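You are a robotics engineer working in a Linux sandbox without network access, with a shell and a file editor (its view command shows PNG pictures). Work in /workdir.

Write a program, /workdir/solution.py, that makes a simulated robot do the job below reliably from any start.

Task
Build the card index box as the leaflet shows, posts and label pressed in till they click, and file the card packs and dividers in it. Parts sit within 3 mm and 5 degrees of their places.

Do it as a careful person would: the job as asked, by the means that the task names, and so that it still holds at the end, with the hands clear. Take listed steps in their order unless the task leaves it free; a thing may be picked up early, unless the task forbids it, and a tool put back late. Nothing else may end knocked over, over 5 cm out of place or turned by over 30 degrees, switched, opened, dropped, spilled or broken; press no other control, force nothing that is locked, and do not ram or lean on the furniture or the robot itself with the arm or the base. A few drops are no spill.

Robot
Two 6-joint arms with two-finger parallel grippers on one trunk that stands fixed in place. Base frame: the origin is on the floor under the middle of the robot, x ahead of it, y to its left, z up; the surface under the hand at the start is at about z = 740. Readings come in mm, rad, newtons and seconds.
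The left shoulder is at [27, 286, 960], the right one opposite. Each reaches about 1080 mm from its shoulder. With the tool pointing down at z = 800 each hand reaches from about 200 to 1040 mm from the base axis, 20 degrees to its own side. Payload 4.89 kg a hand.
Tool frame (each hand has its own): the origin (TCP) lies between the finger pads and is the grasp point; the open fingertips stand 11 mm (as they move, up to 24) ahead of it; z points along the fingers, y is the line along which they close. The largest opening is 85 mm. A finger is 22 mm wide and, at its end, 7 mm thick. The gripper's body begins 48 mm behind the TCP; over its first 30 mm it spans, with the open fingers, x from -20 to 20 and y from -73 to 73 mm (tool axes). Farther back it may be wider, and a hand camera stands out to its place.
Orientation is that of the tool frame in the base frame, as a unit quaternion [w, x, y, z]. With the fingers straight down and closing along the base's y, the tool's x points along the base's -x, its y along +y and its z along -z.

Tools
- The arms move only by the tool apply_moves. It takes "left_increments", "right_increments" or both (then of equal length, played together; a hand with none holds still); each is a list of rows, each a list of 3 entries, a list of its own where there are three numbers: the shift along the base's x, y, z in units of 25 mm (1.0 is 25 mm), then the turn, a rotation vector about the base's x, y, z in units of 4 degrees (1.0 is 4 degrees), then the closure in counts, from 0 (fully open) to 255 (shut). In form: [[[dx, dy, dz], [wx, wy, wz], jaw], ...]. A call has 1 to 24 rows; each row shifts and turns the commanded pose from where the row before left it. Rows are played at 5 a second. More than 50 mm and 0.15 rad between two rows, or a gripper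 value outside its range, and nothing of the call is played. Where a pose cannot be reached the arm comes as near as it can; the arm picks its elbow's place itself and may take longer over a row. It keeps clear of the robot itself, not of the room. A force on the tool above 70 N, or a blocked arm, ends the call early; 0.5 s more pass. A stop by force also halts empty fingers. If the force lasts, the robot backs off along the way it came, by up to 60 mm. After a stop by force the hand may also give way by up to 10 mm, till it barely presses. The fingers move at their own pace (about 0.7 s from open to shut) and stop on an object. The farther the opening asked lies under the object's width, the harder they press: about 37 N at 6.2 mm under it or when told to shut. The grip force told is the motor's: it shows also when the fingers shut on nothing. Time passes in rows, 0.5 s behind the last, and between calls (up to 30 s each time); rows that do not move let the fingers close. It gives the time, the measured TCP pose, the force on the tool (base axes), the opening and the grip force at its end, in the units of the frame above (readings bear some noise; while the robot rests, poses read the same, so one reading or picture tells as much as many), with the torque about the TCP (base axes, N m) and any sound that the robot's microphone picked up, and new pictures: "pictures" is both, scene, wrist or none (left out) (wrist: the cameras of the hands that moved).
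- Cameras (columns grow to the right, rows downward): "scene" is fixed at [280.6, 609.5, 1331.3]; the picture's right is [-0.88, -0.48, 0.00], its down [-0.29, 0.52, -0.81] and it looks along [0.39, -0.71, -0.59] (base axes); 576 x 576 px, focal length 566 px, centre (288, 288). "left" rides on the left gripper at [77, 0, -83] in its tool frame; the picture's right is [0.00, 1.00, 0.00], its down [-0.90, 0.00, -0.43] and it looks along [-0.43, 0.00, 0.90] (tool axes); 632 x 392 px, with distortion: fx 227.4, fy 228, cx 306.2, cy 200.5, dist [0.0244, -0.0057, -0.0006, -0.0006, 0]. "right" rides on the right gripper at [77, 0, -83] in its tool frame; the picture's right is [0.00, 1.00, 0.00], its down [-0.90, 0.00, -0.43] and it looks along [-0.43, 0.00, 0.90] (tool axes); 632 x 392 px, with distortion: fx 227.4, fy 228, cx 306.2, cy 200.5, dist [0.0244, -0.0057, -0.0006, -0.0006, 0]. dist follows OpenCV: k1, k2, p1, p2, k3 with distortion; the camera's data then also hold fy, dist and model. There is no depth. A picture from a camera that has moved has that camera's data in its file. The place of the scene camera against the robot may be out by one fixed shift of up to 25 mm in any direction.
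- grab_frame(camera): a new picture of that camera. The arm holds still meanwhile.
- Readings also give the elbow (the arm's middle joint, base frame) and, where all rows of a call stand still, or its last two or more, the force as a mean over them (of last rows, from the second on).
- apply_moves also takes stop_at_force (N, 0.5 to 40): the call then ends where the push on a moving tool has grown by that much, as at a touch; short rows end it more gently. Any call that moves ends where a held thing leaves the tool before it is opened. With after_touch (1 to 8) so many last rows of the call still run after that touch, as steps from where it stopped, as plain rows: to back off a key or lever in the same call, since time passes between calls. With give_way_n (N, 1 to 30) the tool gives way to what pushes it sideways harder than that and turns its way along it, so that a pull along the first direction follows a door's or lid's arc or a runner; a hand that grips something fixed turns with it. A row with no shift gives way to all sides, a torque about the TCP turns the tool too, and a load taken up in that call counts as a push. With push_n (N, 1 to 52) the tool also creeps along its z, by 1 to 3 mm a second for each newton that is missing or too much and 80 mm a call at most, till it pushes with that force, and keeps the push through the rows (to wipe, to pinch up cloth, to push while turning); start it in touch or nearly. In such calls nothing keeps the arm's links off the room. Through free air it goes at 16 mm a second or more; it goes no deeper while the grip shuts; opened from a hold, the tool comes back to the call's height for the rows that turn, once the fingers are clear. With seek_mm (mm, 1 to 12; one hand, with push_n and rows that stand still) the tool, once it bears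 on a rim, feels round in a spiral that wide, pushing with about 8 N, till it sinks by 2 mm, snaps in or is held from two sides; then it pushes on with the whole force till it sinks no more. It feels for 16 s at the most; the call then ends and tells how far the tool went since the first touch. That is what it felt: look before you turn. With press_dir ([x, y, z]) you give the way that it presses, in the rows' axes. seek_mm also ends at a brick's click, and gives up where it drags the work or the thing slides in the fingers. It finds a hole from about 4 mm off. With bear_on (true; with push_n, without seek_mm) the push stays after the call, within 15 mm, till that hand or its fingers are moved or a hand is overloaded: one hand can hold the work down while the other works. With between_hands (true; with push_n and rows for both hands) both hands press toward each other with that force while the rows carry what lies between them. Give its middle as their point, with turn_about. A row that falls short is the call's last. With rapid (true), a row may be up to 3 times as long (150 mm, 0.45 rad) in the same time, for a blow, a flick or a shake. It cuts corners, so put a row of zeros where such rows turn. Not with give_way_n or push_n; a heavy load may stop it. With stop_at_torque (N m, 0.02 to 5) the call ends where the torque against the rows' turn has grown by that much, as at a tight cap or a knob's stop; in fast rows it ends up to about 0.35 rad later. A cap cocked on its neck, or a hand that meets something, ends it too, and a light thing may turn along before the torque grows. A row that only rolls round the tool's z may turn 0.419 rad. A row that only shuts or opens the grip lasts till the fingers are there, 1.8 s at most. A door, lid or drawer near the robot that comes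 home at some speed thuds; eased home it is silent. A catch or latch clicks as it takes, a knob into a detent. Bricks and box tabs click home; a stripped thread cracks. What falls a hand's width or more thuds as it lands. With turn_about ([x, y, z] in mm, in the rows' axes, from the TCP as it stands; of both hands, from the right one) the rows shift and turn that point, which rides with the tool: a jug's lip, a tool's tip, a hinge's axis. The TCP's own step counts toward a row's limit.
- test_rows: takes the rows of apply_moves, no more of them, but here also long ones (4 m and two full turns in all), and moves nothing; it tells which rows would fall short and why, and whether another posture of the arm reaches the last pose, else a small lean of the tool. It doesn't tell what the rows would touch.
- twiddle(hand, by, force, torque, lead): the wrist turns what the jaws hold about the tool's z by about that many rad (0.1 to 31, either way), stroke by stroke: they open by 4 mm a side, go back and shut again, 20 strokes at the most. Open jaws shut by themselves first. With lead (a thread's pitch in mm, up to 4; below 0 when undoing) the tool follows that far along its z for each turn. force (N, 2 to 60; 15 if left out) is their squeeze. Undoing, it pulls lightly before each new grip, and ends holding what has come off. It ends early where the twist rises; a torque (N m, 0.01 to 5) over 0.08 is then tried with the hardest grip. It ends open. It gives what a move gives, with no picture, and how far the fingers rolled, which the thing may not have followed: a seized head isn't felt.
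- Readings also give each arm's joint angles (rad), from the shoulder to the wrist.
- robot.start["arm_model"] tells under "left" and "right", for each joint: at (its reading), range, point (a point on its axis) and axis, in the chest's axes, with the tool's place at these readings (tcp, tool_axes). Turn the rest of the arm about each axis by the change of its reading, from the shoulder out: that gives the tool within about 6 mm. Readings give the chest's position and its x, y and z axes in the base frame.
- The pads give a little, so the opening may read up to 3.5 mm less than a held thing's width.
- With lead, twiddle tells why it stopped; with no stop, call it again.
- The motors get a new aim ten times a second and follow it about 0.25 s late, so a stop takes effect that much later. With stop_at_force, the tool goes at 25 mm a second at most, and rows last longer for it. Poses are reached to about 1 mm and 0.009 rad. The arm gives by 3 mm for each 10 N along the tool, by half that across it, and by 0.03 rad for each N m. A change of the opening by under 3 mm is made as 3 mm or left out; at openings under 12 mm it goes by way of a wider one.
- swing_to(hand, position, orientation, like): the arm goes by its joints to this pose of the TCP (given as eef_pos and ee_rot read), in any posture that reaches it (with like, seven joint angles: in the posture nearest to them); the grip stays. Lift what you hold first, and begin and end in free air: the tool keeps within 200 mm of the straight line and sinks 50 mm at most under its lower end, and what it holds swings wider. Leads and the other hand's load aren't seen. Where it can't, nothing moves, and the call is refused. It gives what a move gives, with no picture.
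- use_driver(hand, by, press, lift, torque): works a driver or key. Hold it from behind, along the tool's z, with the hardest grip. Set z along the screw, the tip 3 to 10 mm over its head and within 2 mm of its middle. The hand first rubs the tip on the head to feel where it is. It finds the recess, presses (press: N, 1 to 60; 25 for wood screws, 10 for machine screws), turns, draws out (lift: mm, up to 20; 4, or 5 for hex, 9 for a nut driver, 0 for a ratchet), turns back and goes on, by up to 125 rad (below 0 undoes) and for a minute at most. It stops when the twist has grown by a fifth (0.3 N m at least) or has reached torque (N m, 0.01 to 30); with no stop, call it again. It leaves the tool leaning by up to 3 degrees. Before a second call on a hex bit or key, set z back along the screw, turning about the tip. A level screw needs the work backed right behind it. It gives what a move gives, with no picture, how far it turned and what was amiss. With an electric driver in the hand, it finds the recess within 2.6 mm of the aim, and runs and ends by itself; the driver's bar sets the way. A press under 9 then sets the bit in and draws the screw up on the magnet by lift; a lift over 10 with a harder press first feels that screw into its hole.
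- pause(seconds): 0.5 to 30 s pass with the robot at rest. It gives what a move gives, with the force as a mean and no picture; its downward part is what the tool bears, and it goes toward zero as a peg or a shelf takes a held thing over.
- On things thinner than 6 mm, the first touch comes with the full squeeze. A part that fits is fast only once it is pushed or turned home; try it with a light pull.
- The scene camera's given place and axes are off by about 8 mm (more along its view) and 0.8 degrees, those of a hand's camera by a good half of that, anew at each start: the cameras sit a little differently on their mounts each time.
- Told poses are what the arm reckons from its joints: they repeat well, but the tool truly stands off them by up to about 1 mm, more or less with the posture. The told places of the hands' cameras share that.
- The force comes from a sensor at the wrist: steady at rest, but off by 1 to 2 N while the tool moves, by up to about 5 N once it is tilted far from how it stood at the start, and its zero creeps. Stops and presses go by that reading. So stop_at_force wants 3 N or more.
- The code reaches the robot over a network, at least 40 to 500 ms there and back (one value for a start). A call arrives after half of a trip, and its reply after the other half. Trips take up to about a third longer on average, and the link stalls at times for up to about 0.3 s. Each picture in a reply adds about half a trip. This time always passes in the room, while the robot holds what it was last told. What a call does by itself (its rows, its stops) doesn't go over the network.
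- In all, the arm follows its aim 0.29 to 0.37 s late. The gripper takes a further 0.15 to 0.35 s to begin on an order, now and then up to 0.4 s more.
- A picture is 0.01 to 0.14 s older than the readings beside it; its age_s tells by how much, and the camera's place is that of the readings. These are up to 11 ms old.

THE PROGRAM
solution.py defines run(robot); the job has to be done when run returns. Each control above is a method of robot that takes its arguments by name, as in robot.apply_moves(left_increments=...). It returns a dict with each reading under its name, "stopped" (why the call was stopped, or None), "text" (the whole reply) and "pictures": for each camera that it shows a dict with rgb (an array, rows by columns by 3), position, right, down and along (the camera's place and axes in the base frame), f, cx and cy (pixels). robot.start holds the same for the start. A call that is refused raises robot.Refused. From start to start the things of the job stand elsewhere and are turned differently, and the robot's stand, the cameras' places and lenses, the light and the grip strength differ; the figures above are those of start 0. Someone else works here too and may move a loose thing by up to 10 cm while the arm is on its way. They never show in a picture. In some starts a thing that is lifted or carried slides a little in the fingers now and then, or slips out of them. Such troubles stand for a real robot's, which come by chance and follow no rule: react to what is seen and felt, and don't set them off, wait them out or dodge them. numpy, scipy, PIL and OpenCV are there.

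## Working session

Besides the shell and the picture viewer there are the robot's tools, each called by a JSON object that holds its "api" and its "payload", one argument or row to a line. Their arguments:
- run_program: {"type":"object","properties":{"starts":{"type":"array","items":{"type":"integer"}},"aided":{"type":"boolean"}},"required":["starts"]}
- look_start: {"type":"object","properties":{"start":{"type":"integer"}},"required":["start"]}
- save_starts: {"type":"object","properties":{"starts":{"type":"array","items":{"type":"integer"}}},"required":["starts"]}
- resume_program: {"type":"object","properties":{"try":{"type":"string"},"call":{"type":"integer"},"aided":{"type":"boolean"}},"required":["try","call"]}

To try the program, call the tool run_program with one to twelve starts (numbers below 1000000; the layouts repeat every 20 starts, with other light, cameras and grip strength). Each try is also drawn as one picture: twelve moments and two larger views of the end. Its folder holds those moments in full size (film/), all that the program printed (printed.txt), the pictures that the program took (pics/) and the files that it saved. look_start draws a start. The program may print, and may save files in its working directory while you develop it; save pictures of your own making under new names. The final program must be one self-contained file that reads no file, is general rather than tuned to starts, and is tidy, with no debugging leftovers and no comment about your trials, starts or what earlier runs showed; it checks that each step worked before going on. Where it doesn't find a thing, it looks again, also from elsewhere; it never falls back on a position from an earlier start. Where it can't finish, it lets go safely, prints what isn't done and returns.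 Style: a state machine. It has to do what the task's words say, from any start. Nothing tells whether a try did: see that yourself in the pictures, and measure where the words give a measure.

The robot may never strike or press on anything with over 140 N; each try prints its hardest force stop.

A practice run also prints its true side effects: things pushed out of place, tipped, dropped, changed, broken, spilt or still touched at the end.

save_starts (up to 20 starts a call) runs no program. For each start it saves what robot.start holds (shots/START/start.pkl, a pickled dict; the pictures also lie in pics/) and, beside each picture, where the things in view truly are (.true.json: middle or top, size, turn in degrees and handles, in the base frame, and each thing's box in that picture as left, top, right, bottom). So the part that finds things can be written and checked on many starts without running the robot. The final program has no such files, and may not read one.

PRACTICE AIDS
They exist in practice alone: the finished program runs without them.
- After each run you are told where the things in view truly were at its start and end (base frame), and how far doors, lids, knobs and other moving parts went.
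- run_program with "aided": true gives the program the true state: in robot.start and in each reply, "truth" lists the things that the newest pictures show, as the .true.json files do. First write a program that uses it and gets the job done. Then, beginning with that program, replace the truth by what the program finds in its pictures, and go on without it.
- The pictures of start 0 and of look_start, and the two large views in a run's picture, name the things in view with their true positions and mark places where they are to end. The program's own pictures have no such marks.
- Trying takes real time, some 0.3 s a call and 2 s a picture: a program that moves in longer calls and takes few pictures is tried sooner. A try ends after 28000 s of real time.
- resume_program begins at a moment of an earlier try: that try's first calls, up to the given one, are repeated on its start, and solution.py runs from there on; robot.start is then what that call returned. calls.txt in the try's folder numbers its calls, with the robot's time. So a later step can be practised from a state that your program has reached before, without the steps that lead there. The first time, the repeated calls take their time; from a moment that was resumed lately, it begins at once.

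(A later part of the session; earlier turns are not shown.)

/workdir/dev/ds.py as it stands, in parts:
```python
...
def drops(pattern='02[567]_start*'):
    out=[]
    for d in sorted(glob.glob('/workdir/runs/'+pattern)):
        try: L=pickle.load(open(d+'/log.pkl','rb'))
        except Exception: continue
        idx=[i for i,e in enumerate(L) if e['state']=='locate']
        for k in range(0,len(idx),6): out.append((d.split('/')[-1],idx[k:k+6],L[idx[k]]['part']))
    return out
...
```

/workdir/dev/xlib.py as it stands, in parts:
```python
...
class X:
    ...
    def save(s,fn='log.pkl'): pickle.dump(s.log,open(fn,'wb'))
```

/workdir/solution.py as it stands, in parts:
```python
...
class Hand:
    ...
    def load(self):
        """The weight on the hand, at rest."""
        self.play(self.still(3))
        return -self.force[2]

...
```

```bash
cd /workdir; sed -n 330,560p src_045/i_job.py; cd runs; for d in 045_*; do echo "== $d"; awk '{t=$2; if (NR>1 && t-p>9) printf "%s:%.0f(%s) ", $1, t-p, $4; p=t} END{print "end", t}' $d/calls.txt; done; ls 045_start208/pics | head -20; cat 045_start208/pics/$(ls 045_start208/pics | grep json | sed -n 30p)
```

```text
            end = np.sign(lead[0, 3])
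            self.advance(2.5, speed=2)
            along = self.seat_pose()[:3, 0] * end
            hand.move(shift(*along * (CORNER_INSET + 1.5)) @ hand.aim, speed=0.5, stop_at_force=3)
            corner = part.pose @ lead @ shift(z=part.kind.entry - self.height_over_seat())
            hand.move(*(corner @ turn(y=-end * part.kind.pitch * share) @ inverse(corner) @ hand.aim
                        for share in (1 / 3, 2 / 3, 1)))
        if self.height_over_seat() > 8:
            self.advance(4, speed=3, stop_at_force=9)
        self.advance(-2, speed=1, stop_at_force=part.kind.push + 2)
        if not hand.clicked and self.height_over_seat() > (5.5 if part.kind.clicks else 2.0):
            return self.retry()
        return State.SETTLE if part.kind is PACK else State.RELEASE

    def settle(self):
        """A pack has play in its bay.  It is left at the front, clear of the divider behind it."""
        hand, part = self.hand, self.part
        if not track(hand.look(), self.kit, self.base):
            return self.retry()
        seat, lead = self.seat_pose(), self.leading_point()
        x = transform(inverse(seat), part.pose[:3, 3])[0]
        goal = seat @ shift(x, -1.0, 0.3) @ lead @ turn(x=part.kind.lean) @ inverse(lead)
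        hand.home_in(goal @ inverse(part.local), speed=1)
        return State.RELEASE

    def release(self):
        hand, part = self.hand, self.part
        part.parent, part.local = self.base, part.seat
        hand.open_to(part.shape.size[1] + (4 if part.kind.lean else 6))
        hand.move(hand.aim @ shift(z=-part.kind.depth - 6), speed=5)
        return State.PRESS if part.kind.clicks and not hand.clicked else State.CHECK

    def press(self):
        """Presses on the part with the shut fingers, harder and harder till it clicks."""
        hand, part = self.hand, self.part
        top = self.seat_pose() @ shift(z=fingertip_reach(0) + part.shape.size[2] - self.grip[2, 3]) @ self.grip
        hand.set_opening(0)
        hand.travel(shift(z=12) @ top)
        hand.open_to(0)
        hand.move(shift(z=-1) @ top, speed=3, stop_at_force=5)
        for force in (14, 22, 30, 38, 46, 52):
            if not hand.clicked:
                relief = shift(*hand.force[:2] / SIDE_STIFFNESS)
                hand.play(hand.rows_to(relief @ hand.aim, FAST) + hand.still(6), push_n=force)
        home = hand.clicked or abs(hand.pose[2, 3] - top[2, 3]) < 1.2
        hand.move(shift(z=30) @ hand.aim, speed=CAREFUL)
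        return State.CHECK if home else State.LOST

    def check(self):
        """Looks whether the part stands in its seat."""
        part = self.part
        self.checks += 1
        self.hand.set_opening(part.kind.opening)
        view = self.look_at_part()
        if not track(view, self.kit, self.base):
            self.must_find(self.base)
            return State.CHECK
        if part.kind is DIVIDER:
            self.side_scores = fit_lean(view, part)
            seated = top_in_place(view.mask(part.paint), part) > 0.5
        else:
            seated = stands_in_place(view, part)
        if not seated:
            return State.LOST
        part.local, part.done = part.seat, True
        return State.STRAIGHTEN if part.kind is DIVIDER else State.NEXT_STEP

    def straighten(self):
        """A divider stays upright only if it is let go at rest.  The fingers, a little open, turn
        about its tab till they pinch it lightly, and then free it by turning back slowly."""
        hand, part = self.hand, self.part
        hand.set_opening(part.kind.opening)
        hand.travel(self.seat_pose() @ shift(z=25) @ self.grip)
        hand.play(hand.still(8))
        view = hand.look()
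        if not track(view, self.kit, self.base):
            return State.CHECK
        if abs(LEANS[fit_lean(view, part, self.side_scores).argmax()]) < UPRIGHT:
            return State.NEXT_STEP
        if self.visits[State.STRAIGHTEN] > MOST_PINCHES:
            self.shaken.append(part)
            return State.NEXT_STEP
        self.note_shaking(DIVIDER)
        if hand.move(self.seat_pose() @ self.grip, speed=5, stop_at_force=6):
            hand.open_to(LOOSE_GAP)
            hand.home_in(hand.aim @ turn(z=7 * DEG), speed=5)
            for _ in range(12):
                if hand.squeeze < 0.8:
                    hand.move(hand.aim @ turn(z=0.6 * DEG))
            pinch = hand.aim
            hand.move(*(pinch @ turn(z=-back * DEG) for back in np.arange(0.25, 6, 0.25)))
            hand.open_to(LOOSE_GAP + 10)
        hand.move(shift(z=20) @ hand.aim, speed=5)
        return State.CHECK

    # ---- states: getting a lost part back

    def lost(self):
        self.part.lose()
        for hand in (self.other(self.hand), self.hand):
            hand.let_go()
        self.other(self.hand).park()
        self.note_shaking(DIVIDER, PACK)
        return State.LOCATE

    def locate(self):
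        """Finds the part.  It may have fallen back into its slot, or right into its seat."""
        part = self.part
        if not look_for(self.hand, part):
            raise Trouble(f"the {part.name} was not found")
        if sits_at(part, part.rack.pose @ part.slot, 3) and self.visits[State.FIND] < 5:
            part.parent, part.local = part.rack, part.slot
            return State.FIND
        if not sits_at(part, self.seat_pose(), part.kind.entry - 1 if part.kind.clicks else 1.5):
            return State.PICK_UP
        part.parent, part.local, part.done = self.base, part.seat, not part.kind.clicks
        self.grip, self.hand.clicked, self.side_scores = self.best_grip(), False, 0.0
        return State.PRESS if part.kind.clicks else State.STRAIGHTEN if part.kind is DIVIDER else State.NEXT_STEP

    def pick_up(self):
        """Takes the part as it lies.  The open fingertips feel for the floor under it."""
        hand, part = self.hand, self.part
        suit_to_wrist(hand, part)
        grip = self.spare = plan_grip(hand, self.other(hand), part, self.tried)
        if grip is None:
            return State.DRAG
        target = part.pose @ grip.tool
        self.tried.append(target)
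        growth = fingertip_reach(grip.width) - fingertip_reach(grip.opening)
        hand.set_opening(grip.opening)
        hand.travel(target @ shift(z=-max(50, (OVER_ALL - target[2, 3]) / -target[2, 2])))
        unloaded = hand.load()
        if not hand.move(target @ shift(z=-grip.depth - 10), speed=CAREFUL, stop_at_force=6):
            return State.LOST
        hand.home_in(hand.aim, speed=5)
        hand.move(hand.aim @ shift(z=grip.depth + 10 + growth + 2), speed=2, stop_at_force=4)
        if (inverse(target) @ hand.pose)[2, 3] < growth - grip.depth - 3:
            return State.LOST
        hand.move(hand.aim @ shift(z=-max(growth - 0.7, 0)))
        if not hand.close_on(grip.width):
            return State.LOST
        part.attach(hand, part.pose)
        taken = hand.aim
        if not hand.move(shift(z=25) @ taken, speed=4, stop_at_force=10) or hand.load() - unloaded > HEAVIEST:
            hand.move(taken, speed=4, stop_at_force=15)
            return State.LOST
        if not (grip.fit_for_use and target[2, 2] < -math.cos(3 * DEG)):
            return State.SHOW
        self.grip = grip.tool
        self.take_hold(hand)
        return State.CARRY

    def drag(self):
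        """Slides a part with the fingertips out of a place that is too narrow for a grip."""
        hand, part = self.hand, self.part
        plan = plan_drag(hand, part)
        if plan is None:
            raise Trouble(f"the {part.name} lies where it cannot be taken")
        tool, step = plan
        hand.set_opening(DRAG_GAP)
        hand.travel(shift(z=OVER_ALL - tool[2, 3]) @ tool)
        if hand.move(shift(z=15) @ tool, speed=CAREFUL, stop_at_force=6):
            hand.move(shift(z=-10) @ tool, speed=2, stop_at_force=4)
            hand.play(hand.still(6) + hand.rows_to(step @ hand.aim, 2), push_n=8, stop_at_force=16)
            part.local = hand.pose @ inverse(tool) @ part.pose
        return State.LOST

    def lay_down(self):
        """Puts the part on the bare table, where it can be taken in a better way."""
        self.set_down(self.hand)
        return State.LOST

    def show(self):
        """The other hand looks at how the part lies in the fingers."""
        giver, taker, grip = self.hand, self.other(self.hand), self.spare
        poses = meeting(giver, taker, self.part, grip)
        seen = poses is not None and self.inspect(*poses)
        if seen and not grip.fit_for_use:
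            self.grip = poses[1]
            return State.HAND_OVER
        taker.park()
        if not (grip.fit_for_use and (seen or self.visits[State.SHOW] < 3)):
            return State.LAY_DOWN
        self.grip = grip.tool
        self.take_hold(giver)
        return State.CARRY

    def hand_over(self):
        giver, taker, part = self.hand, self.other(self.hand), self.part
        target, width = part.pose @ self.grip, part.shape.size[1]
        taker.set_opening(width + 14)
        taker.move(target @ shift(z=-100), speed=CAREFUL)
        taker.home_in(target @ shift(z=-part.kind.depth - 12), speed=CAREFUL)
        if not (taker.move(taker.aim @ shift(z=part.kind.depth + 12), speed=3, stop_at_force=5)
                and taker.close_on(width)):
            taker.let_go()
            taker.park()
            return State.SHOW if self.visits[State.HAND_OVER] % 2 else State.LAY_DOWN
        self.take_hold(taker)
        giver.let_go()
        self.use(taker)
        return State.CARRY

    # ---- states: ending

    def review(self):
        """Looks once more at each part that later work may have shaken."""
        if not self.shaken or self.checks > MOST_CHECKS:
            return State.FINISH
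        self.take_up(self.shaken.pop())
        self.grip = self.best_grip()
        return State.CHECK

    def give_up(self):
        for hand in self.hands.values():
            if self.part is not None and self.part.parent is not hand:
                hand.let_go()
                hand.park()
        if self.part is not None and isinstance(self.part.parent, Hand):
            self.set_down(self.part.parent)
            self.part.parent.let_go()
        return State.FINISH

    def finish(self):
        for hand in self.hands.values():
            hand.park()
        return State.DONE


def run(robot):
    Job(robot).run()
== 045_start206
302:14(apply_moves) 310:16(apply_moves) end 1712.3
== 045_start208
83:18(apply_moves) end 1269.8
== 045_start211
137:18(apply_moves) 295:14(apply_moves) 451:35(apply_moves) end 1648.9
== 045_start215
146:18(apply_moves) end 1537.2
== 045_start217
84:18(apply_moves) 282:14(apply_moves) 290:16(apply_moves) end 1292.2
== 045_start218
323:16(apply_moves) end 1328.0
== 045_start219
78:18(apply_moves) 109:18(apply_moves) 502:34(apply_moves) 523:34(apply_moves) 543:34(apply_moves) 563:34(apply_moves) 582:34(apply_moves) 603:34(apply_moves) 621:34(apply_moves) 639:34(apply_moves) 658:34(apply_moves) 676:34(apply_moves) 695:34(apply_moves) 714:34(apply_moves) 734:34(apply_moves) 754:34(apply_moves) end 1936.0
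== 045_start223
382:13(apply_moves) 390:13(apply_moves) 398:11(apply_moves) 406:13(apply_moves) 414:16(apply_moves) end 1622.6
== 045_start226
112:18(apply_moves) 293:15(apply_moves) 301:16(apply_moves) end 1238.8
== 045_start227
end 1354.7
== 045_start236
386:13(apply_moves) 394:16(apply_moves) end 1420.4
000_left.json
000_left.png
000_right.json
000_right.png
000_scene.json
000_scene.png
004_left.json
004_left.png
006_left.json
006_left.png
009_left.json
009_left.png
012_left.json
012_left.png
014_left.json
014_left.png
017_left.json
017_left.png
020_left.json
020_left.png
{"position": [573.4, 19.2, 916.8], "right": [-0.9833, 0.1821, -0.0037], "down": [0.1631, 0.8892, 0.4274], "along": [0.0811, 0.4196, -0.9041], "f": 227.4, "cx": 306.2, "cy": 200.5, "fy": 228.0, "dist": [0.0244, -0.0057, -0.0006, -0.0006, 0], "model": "radial", "age_s": 0.086}
```

```bash
cd /workdir; python3 - <<'E'
import glob,os
from PIL import Image, ImageDraw
sel=[(211,295),(211,451),(218,323),(223,382),(223,414),(215,146)]
W=Image.new('RGB',(4*474,len(sel)*294))
for r,(s,c) in enumerate(sel):
    fs=[f for f in sorted(glob.glob(f'runs/045_start{s}/pics/*.png')) if int(os.path.basename(f)[:3])<=c and 'scene' not in f]
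    fs=[fs[-7],fs[-6],fs[-4],fs[-1]]
    for k,f in enumerate(fs):
        im=Image.open(f).convert('RGB').resize((474,294)); ImageDraw.Draw(im).text((4,4),f'{s} {os.path.basename(f)}',fill=(255,255,0)); W.paste(im,(k*474,r*294))
W.save('dev/drops.png')
E
```

```text
(no output)
```

View /workdir/dev/drops.png

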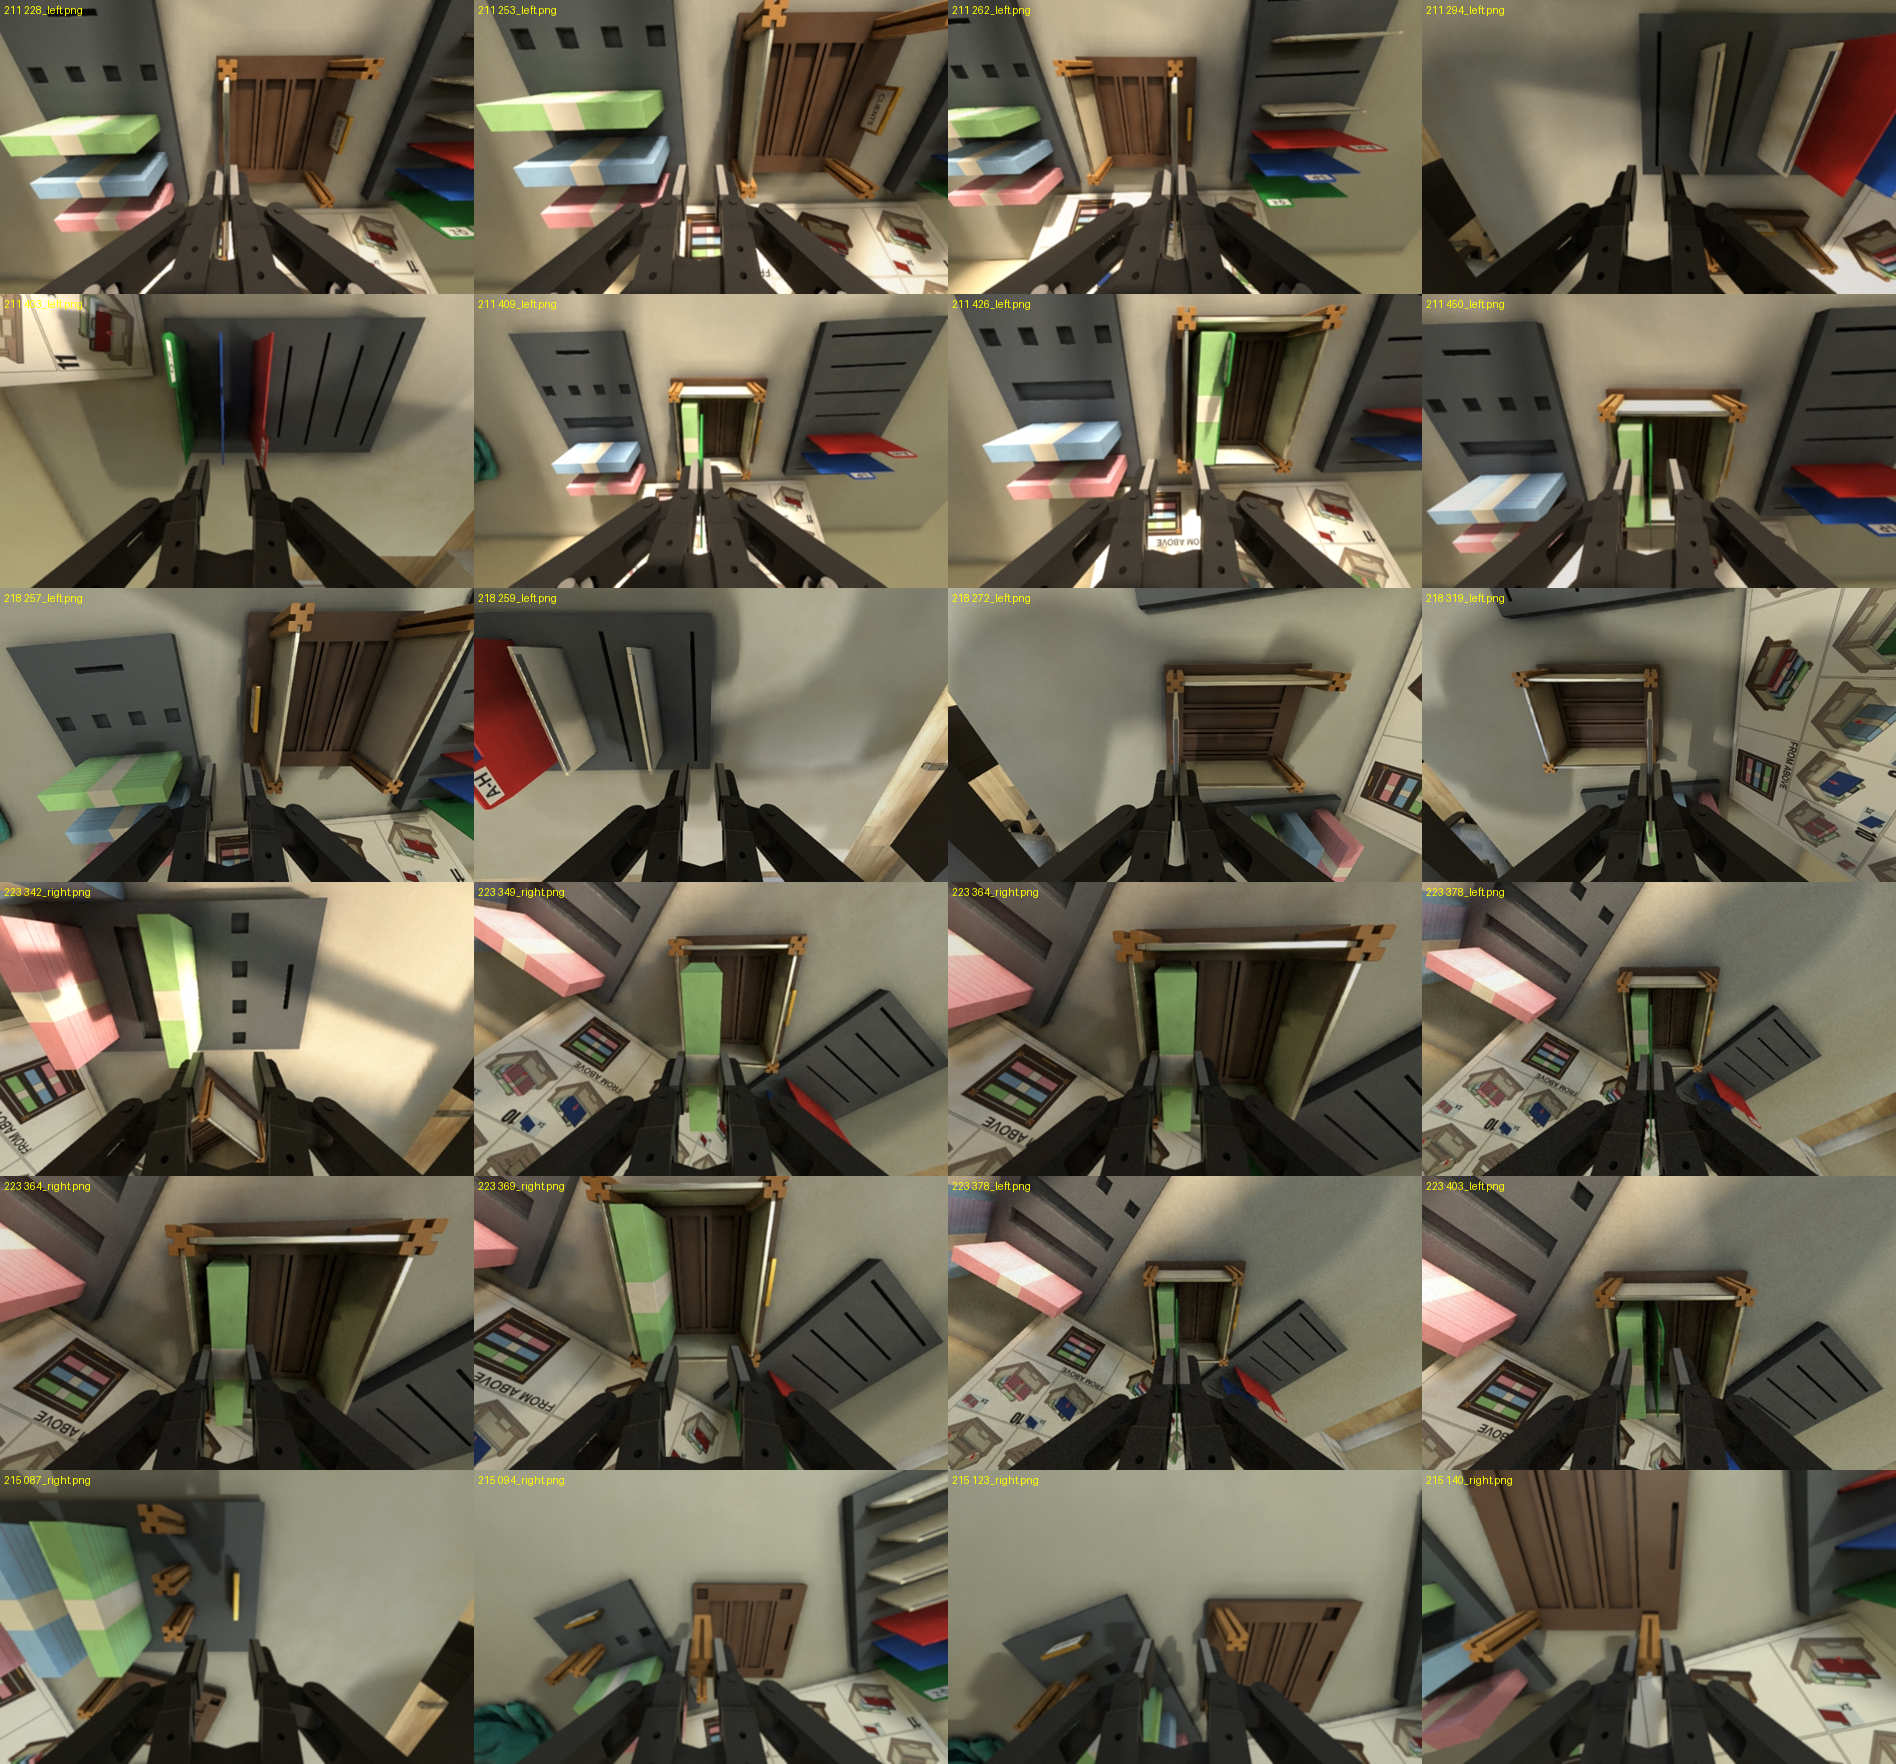

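```bash
cd /workdir; grep -n -A32 "^def look_for" solution.py; grep -n -A22 "^def survey" solution.py; python3 - <<'E'
import glob,os,json
for d in sorted(glob.glob('runs/045_*')):
    out=[]
    for f in sorted(glob.glob(d+'/pics/*.json')):
        b=os.path.basename(f)
        if 'scene' in b or b.startswith('000') or 'true' in b: continue
        j=json.load(open(f)); n=int(b[:3]); z=j['position'][2]
        if n>60: out.append(f"{n}{b[4]}{z-740:.0f}")
    print(d[-3:],' '.join(out))
E
```

```text
1300:def look_for(hand, part):
1301-    """Searches for a part round where it was last seen, and tells whether it was found."""
1302-    for place in part.last_seen[:2, 3] + AROUND_A_FALL:
1303-        for _ in range(2):
1304-            views = survey(hand, place)
1305-            if not locate_in(views, hand.kit, part):
1306-                break
1307-            middle = transform(part.pose, part.shape.middle)[:2]
1308-            if length(middle - place) < 80:
1309-                set_right_way_round(views, part)
1310-                return True
1311-            place = middle
1312-    return False
1313-
1314-
1315-# --------------------------------------------------------------------------
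1316-# Planning how to take a fallen part, and how to pass it to the other hand
1317-# --------------------------------------------------------------------------
1318-
1319-STEEPEST = 50 * DEG  # tilt of a tool that reaches for a fallen part
1320-LEAFLET_BEHIND, LEAFLET_LEAN = 172.0, 25 * DEG  # it stands this far behind the middle of the racks
1321-DRAG_GAP = 16.0  # between the fingertips that slide a part
1322-MEETING = (440.0, 0.0, 900.0)  # over bare table, where the hands pass a part on
1323-SEAT_ROLL = 158 * DEG  # of the last joint, which has to turn on a little for the work at a seat
1324-
1325-
1326-@dataclass
1327-class Grip:
1328-    """A way to hold a part."""
1329-    tool: np.ndarray  # in the part's frame
1330-    width: float
1331-    opening: float
1332-    depth: float  # how far the fingertips reach past the part's near side
1285:def survey(hand, place):
1286-    """Pictures of a place on the table from several sides, to which the racks and the base are fitted."""
1287-    kit, views = hand.kit, []
1288-    point = np.r_[min(place[0], kit.back - 40), place[1], TABLE + 20]
1289-    hand.set_opening(WIDEST)
1290-    for ahead, aside in SIGHTS:
1291-        target = hand.facing(point, 290, turn(aside * DEG, -ahead * DEG) @ turn(y=CLEAR_SIGHT) @ DOWN)
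1292-        hand.travel(target, 0 if views else TRAVEL_HEIGHT)
1293-        views.append(hand.look())
1294-    for holder in kit.holders:
1295-        if not track(views[1], kit, holder):
1296-            search_view(views[1], kit, holder)
1297-    return views
1298-
1299-
1300-def look_for(hand, part):
1301-    """Searches for a part round where it was last seen, and tells whether it was found."""
1302-    for place in part.last_seen[:2, 3] + AROUND_A_FALL:
1303-        for _ in range(2):
1304-            views = survey(hand, place)
1305-            if not locate_in(views, hand.kit, part):
1306-                break
1307-            middle = transform(part.pose, part.shape.middle)[:2]
206 64r176 84r191 87r204 94r259 100r177 123r193 126r204 133r260 139r177 162r191 164r204 171r260 177r177 193r193 196r178 202r234 209r151 228r175 232l198 239l276 244l230 258l209 260l198 267l276 273l231 283l210 285l198 292l276 297l231 308l209 311l198 318l277 324l233 338l207 341r221 343r305 345r284 347r276 349r277 352r305 354r285 356r275 358r276 370r275 375r192 384r179 391r227 394l242 400l313 406l208 418l244 421l223 437l244 440l224 443r222 450r300 457r194 464r182 471r226 475l242 481l319 487l212 497l244 501l224 518l244 521l223 525r222 531r300 539r194 548r182 555r228 558l241 564l328 570l222 591l244 594l224 610l244 613l224 615l243 619l223 634l244 637l223 639l244 642l222 658l244 661l224 663l244 666l224 668l243 671l223 686l244 690l224 692l243 695l224 710l244 713l223 730l244 733l224 735l243 738l224 740l244 743l223 759l244 762l223 764l244 768l224 788l243 791l224 812l244 816l223 818l244 821l224 823l244 826l223
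208 64r176 87r194 90r204 97r258 103r177 122r192 125r204 132r259 138r177 158r195 160r203 167r260 173r177 192r196 195r178 201r232 207r150 223r173 227l198 233l277 240l232 254l208 256l199 262l277 268l232 284l208 286l199 292l276 298l232 313l208 316l199 322l276 328l231 338l209 342r222 348r277 353r195 363r183 369r226 372l242 378l328 384l223 395l244 399l224 416l245 419l223 423r221 429r301 437r195 445r183 451r225 454l242 460l332 466l227 476l243 479l224 496l244 499l224 514l244 517l223 534l244 537l224 540r222 546r299 554r193 569r181 576r227 580l243 586l315 591l209 606l243 610l224 626l244 629l224 649l243 652l224 654l244 657l223 674l244 677l224 679l244 683l224 685l244 688l224 704l244 707l224 709l243 712l224 714l243 718l224
211 63r178 78r198 81r204 88r260 94r177 117r192 119r204 126r260 133r176 150r195 152r204 159r260 166r178 184r192 186r178 193r233 200r151 213r172 216l198 223l276 228l231 253l210 255l198 262l276 267l232 292l209 294l199 300l276 306l231 320l209 323l199 335l301 337l279 339l271 341l273 343l198 351l277 356l232 367l209 370r222 372r395 374r222 381r277 386r194 393r182 400r227 403l242 409l314 414l208 426l244 429l224 447l244 450l224 453r222 459r300 467r195 476r182 484r225 487l241 499l301 501l279 503l271 505l272 520r324 522r289 524r252 527l318 533l211 546l244 549l224 564l243 568l224 584l243 587l223 590r222 597r301 604r195 609r183 615r226 618l241 624l329 630l222 651r326 653r290 655r256 658l343 664l236 674l244 677l224 693l243 696l224 699l244 702l224 719l244 722l224 724l243 727l224 730r228 733l244 737l224 753l244 756l224 773l244 776l223 794l244 797l224 799l243 802l223 804l244 807l224 810r228
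215 64r177 83r192 87r203 94r260 100r176 123r192 127r204 134r259 140r176 159r195 162r203 168r259 175r176 194r195 197r177 204r234 209r151 222r172 226l198 232l276 238l231 252l208 254l198 261l277 266l232 278l209 280l198 286l276 292l231 301l209 305l199 312l276 318l232 329l208 333r221 339r277 344r194 350r182 356r225 359l242 365l313 371l208 386l243 390l223 407l243 410l224 414r221 420r302 427r195 434r183 440r226 443l242 449l320 455l212 467l243 470l224 488l244 491l224 509l243 512l224 530l243 533l223 536r222 543r301 550r194 570r183 577r226 580l241 586l328 591l222 602l244 606l224 624l243 627l223 644l244 647l223 664l243 667l224 669l244 672l223 689l244 692l223 694l244 697l224 699l243 702l224 719l244 722l224 724l243 727l224 729l244 732l223 749l243 752l224 755l243 758l224 760l243 763l224
217 63r177 83r196 85r203 93r258 99r176 120r200 122r204 129r259 135r177 153r194 156r203 162r259 168r177 182r200 185r177 191r234 197r151 211r174 215l198 221l277 227l231 240l208 242l199 248l277 254l231 262l208 265l200 272l276 278l232 291l209 293l199 299l277 305l232 314l210 318r221 320r309 322r288 324r279 326r280 328r309 331r288 333r279 335r280 350r274 355r191 362r178 370r226 373l243 379l327 385l222 397l244 400l224 417l244 420l224 423r222 430r301 437r195 444r183 450r226 454l242 460l332 465l226 480l243 483l224 501l244 504l224 508r221 514r300 521r194 530r182 537r225 540l242 546l316 551l209 567l244 570l224 587l244 590l224 607l244 610l224 612l244 615l223 631l244 635l224 637l244 640l223 642l244 645l223 665l244 668l224 671l243 674l224 676l244 679l224
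218 64r176 80r199 83r204 90r260 96r179 114r189 117r204 124r259 130r176 149r200 151r204 158r260 164r176 182r198 184r178 191r233 196r150 209r179 213l198 219l277 225l232 234l209 236l198 243l278 248l232 257l209 259l198 267l277 272l232 310l210 312l198 319l278 324l232 350l208 354r221 363r303 365r285 367r275 369r275 372r222 378r277 383r194 389r182 396r225 399l242 405l326 411l223 421l244 424l223 442l244 445l223 462l244 465l224 481l243 485l224 502l244 505l223 508r222 515r301 522r195 531r182 536r229 540l242 546l333 551l226 561l244 565l224 568r221 574r300 581r195 591r182 597r226 600l241 606l315 614l208 630l244 633l224 650l244 653l224 656l244 659l224 675l244 678l224 680l244 683l223 685l245 688l224 706l244 709l224 711l243 714l224 716l244 719l224
219 63r175 78r199 80r204 88r260 94r176 113r199 116r204 123r259 129r177 151r189 153r204 160r259 166r177 181r199 183r178 190r234 196r150 210r173 213l199 220l276 225l232 238l207 241l199 247l276 254l231 267l209 270l198 276l276 281l231 305l208 308l199 315l277 321l235 342l209 345r221 351r278 357r195 366r182 373r226 377l243 383l314 390l209 401l244 404l224 420l244 423l223 426r221 432r301 440r194 444r183 450r228 453l242 460l320 465l212 480l244 484l224 500l243 503l224 506r221 513r301 520r195 529r183 534r228 538l242 549l307 551l285 553l277 555l278 571l306 573l285 575l277 577l278 592l306 594l286 596l277 598l279 613l306 615l286 617l276 619l279 633l306 635l286 637l276 639l279 655l307 657l286 659l276 661l278 674l306 676l286 678l277 680l279 693l307 695l285 697l277 699l280 712l306 714l285 716l276 719l278 731l306 733l286 735l276 737l279 751l306 753l286 755l277 757l278 771l307 773l286 775l276 777l278 791l306 793l286 795l276 797l279 812l307 814l285 816l277 818l279
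223 65r176 88r193 91r204 98r260 104r177 126r192 128r204 135r260 141r177 162r189 165r204 171r260 177r177 194r200 196r178 203r232 208r148 227r173 230l198 237l278 242l232 256l208 259l198 265l278 270l233 284l208 288l199 294l277 299l232 312l208 316l199 323l277 328l231 339l209 342r222 349r277 354r195 364r183 369r226 372l242 378l315 384l210 399l243 403l224 419l244 422l223 426r222 428r311 430r289 432r280 434r281 436r311 438r289 440r280 443r282 445r310 447r289 449r281 451r281 453r311 455r289 457r280 460r282 462r311 464r289 466r280 468r282 480r298 487r192 496r180 505r226 508l242 514l320 519l212 535l243 538l224 553l244 556l224 572l244 575l224 578r222 584r302 592r196 601r183 606r225 609l242 615l329 621l222 635l244 638l224 654l244 657l224 672l244 675l224 677l244 680l223 697l244 700l224 702l244 705l224 707l244 710l224 726l244 730l224 732l244 735l223 737l244 740l224
226 64r177 85r192 88r204 95r260 101r177 120r197 123r204 130r259 137r176 155r196 157r204 164r259 170r176 187r193 190r177 196r235 204r150 217r174 221l198 227l276 233l231 241l209 244l199 250l276 255l231 274l210 276l198 282l276 288l232 302l209 305l199 312l276 319l232 327l209 331r221 333r309 335r286 337r280 339r278 342r308 344r286 346r278 348r279 360r274 365r192 369r180 375r227 378l242 384l313 389l210 401l243 404l223 407r221 414r301 421r195 426r183 432r226 436l242 442l319 447l213 458l244 461l224 464r222 470r300 478r194 485r182 492r228 495l242 501l330 508l222 518l244 521l224 539l243 542l224 544l243 547l224 563l244 566l223 569l245 572l223 574l244 577l224 593l244 596l224 599l243 602l224 604l244 607l224
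227 64r175 80r194 83r204 91r258 97r175 117r191 119r203 126r260 133r177 153r196 155r204 162r259 168r177 187r196 190r178 196r234 202r151 216r180 220l198 226l278 233l232 245l208 247l199 254l277 260l232 270l209 272l198 279l277 284l232 298l208 300l199 307l278 312l233 323l209 326r220 332r277 338r194 342r182 348r224 352l242 358l327 363l222 375l244 378l224 397l245 400l223 403r221 409r300 417r194 425r182 431r226 435l240 441l333 446l226 460l243 463l224 479l244 483l224 486r221 492r299 499r194 509r181 515r225 518l241 524l329 531l222 546l243 549l224 565l244 568l223 583l244 586l224 602l244 605l224 608l243 611l224 628l244 631l224 634l244 637l223 640l244 643l223 661l244 664l224 667l243 670l224 673l244 676l223
236 64r176 80r195 83r204 91r259 97r176 121r191 123r204 130r259 136r176 157r196 159r204 166r259 172r177 193r192 195r178 202r233 207r151 223r180 226l197 233l278 239l233 253l209 255l198 262l278 268l232 282l209 284l198 291l277 296l237 319l209 321l199 327l276 332l238 343l208 346r222 353r276 361r194 369r182 376r224 379l242 386l327 392l223 404l244 407l223 423l244 427l224 430r222 432r315 434r295 436r286 438r285 441r315 443r294 445r286 447r285 459r299 466r192 471r181 479r225 483l242 489l332 494l228 509l243 512l224 529l244 532l224 550l243 553l224 569l243 573l224 589l244 592l224 610l243 613l224 616r222 622r300 629r195 635r182 641r228 644l242 650l317 655l210 668l244 671l224 687l243 690l224 692l244 695l223 712l244 715l224 717l244 720l224 722l244 725l224 741l243 744l224 746l243 749l224 751l244 754l224
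```

```bash
cd /workdir; python3 - <<'E'
from PIL import Image, ImageDraw
sel=[(211,['323_left','335_left','339_left','343_left']),(211,['487_left','499_left','503_left','522_right']),(218,['354_right','363_right','367_right','372_right']),(223,['426_right','445_right','462_right','466_right'])]
W=Image.new('RGB',(4*474,len(sel)*294))
for r,(s,fs) in enumerate(sel):
    for k,f in enumerate(fs):
        im=Image.open(f'runs/045_start{s}/pics/{f}.png').convert('RGB').resize((474,294)); ImageDraw.Draw(im).text((4,4),f'{s} {f}',fill=(255,255,0)); W.paste(im,(k*474,r*294))
W.save('dev/drops2.png')
E
md5sum solution.py runs/045_start208/solution.py
```

```text
1e86ae1d1f4993e389936e383ff54c8b  solution.py
1e86ae1d1f4993e389936e383ff54c8b  runs/045_start208/solution.py
```

View /workdir/dev/drops2.png

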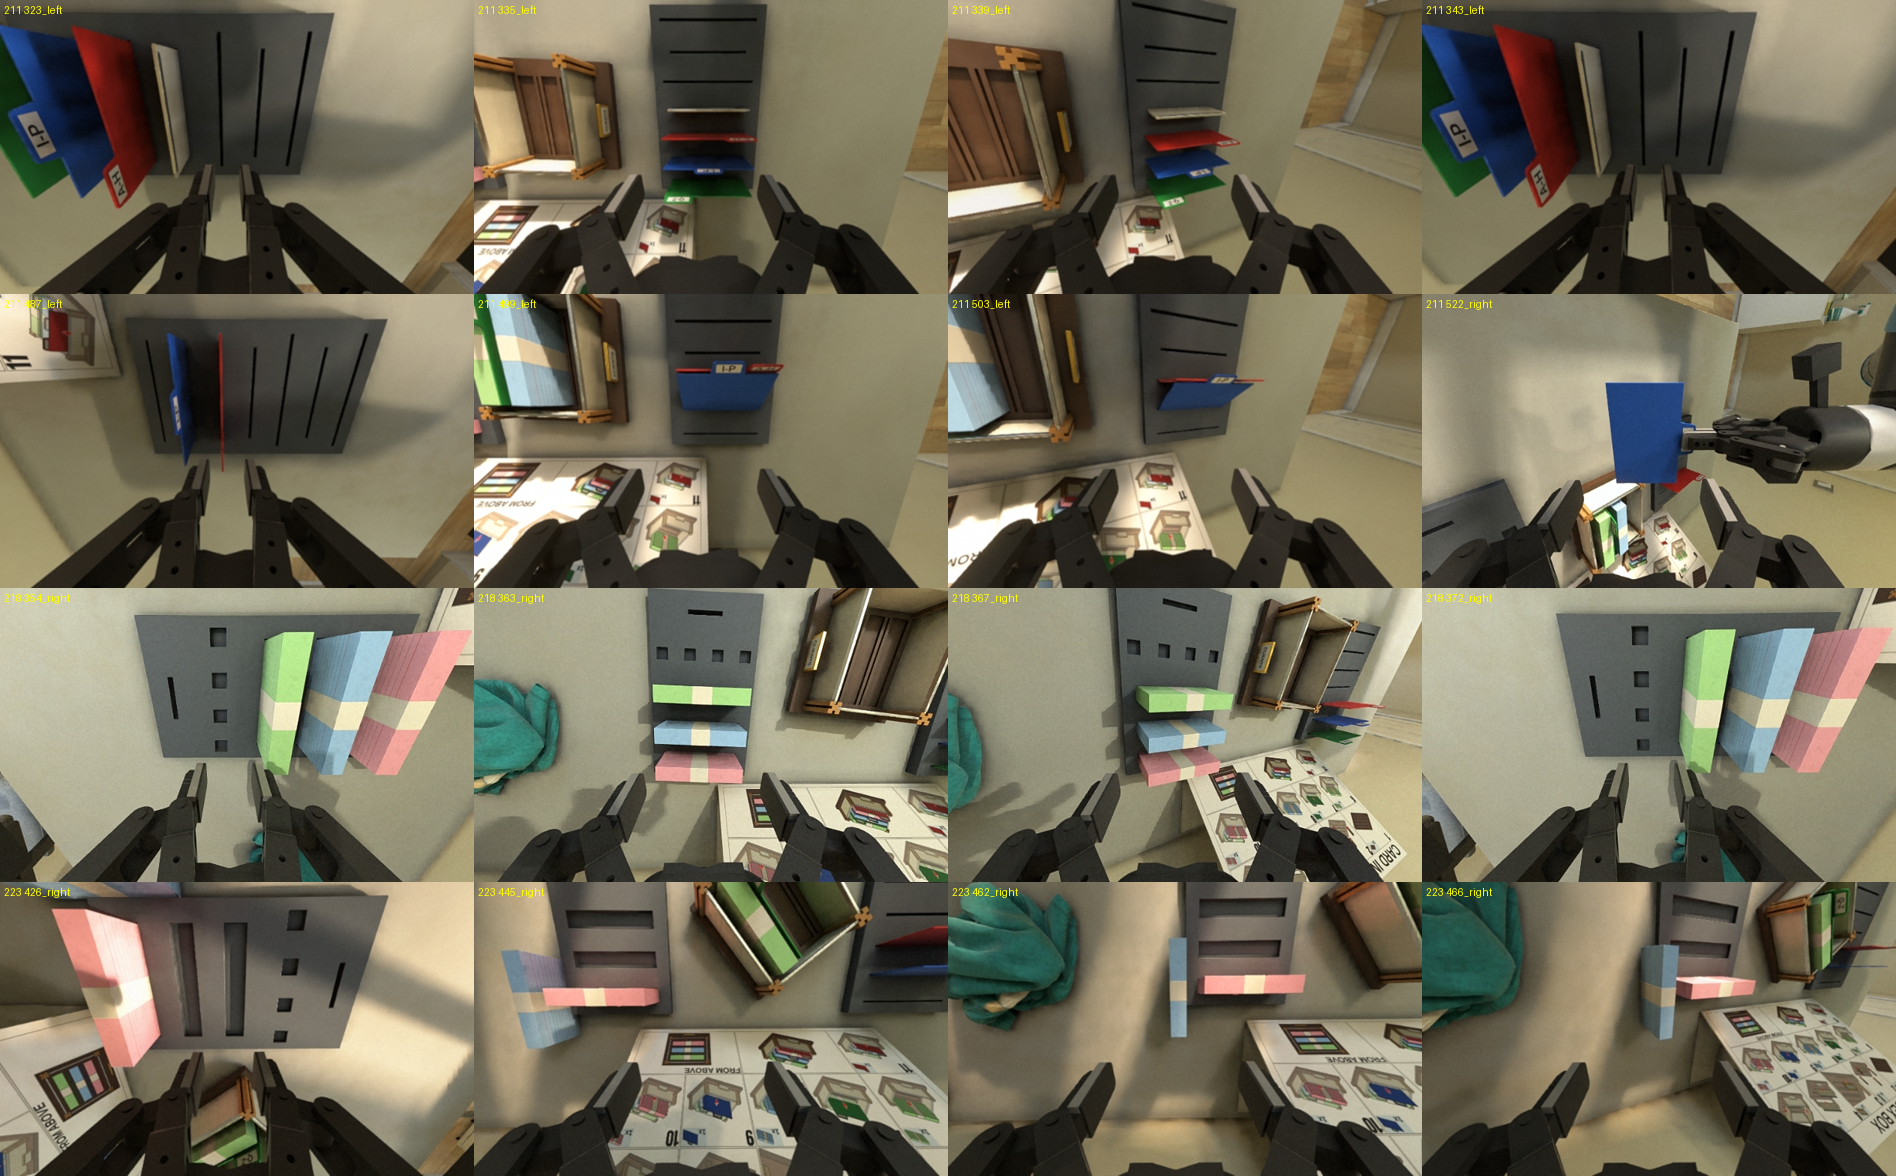

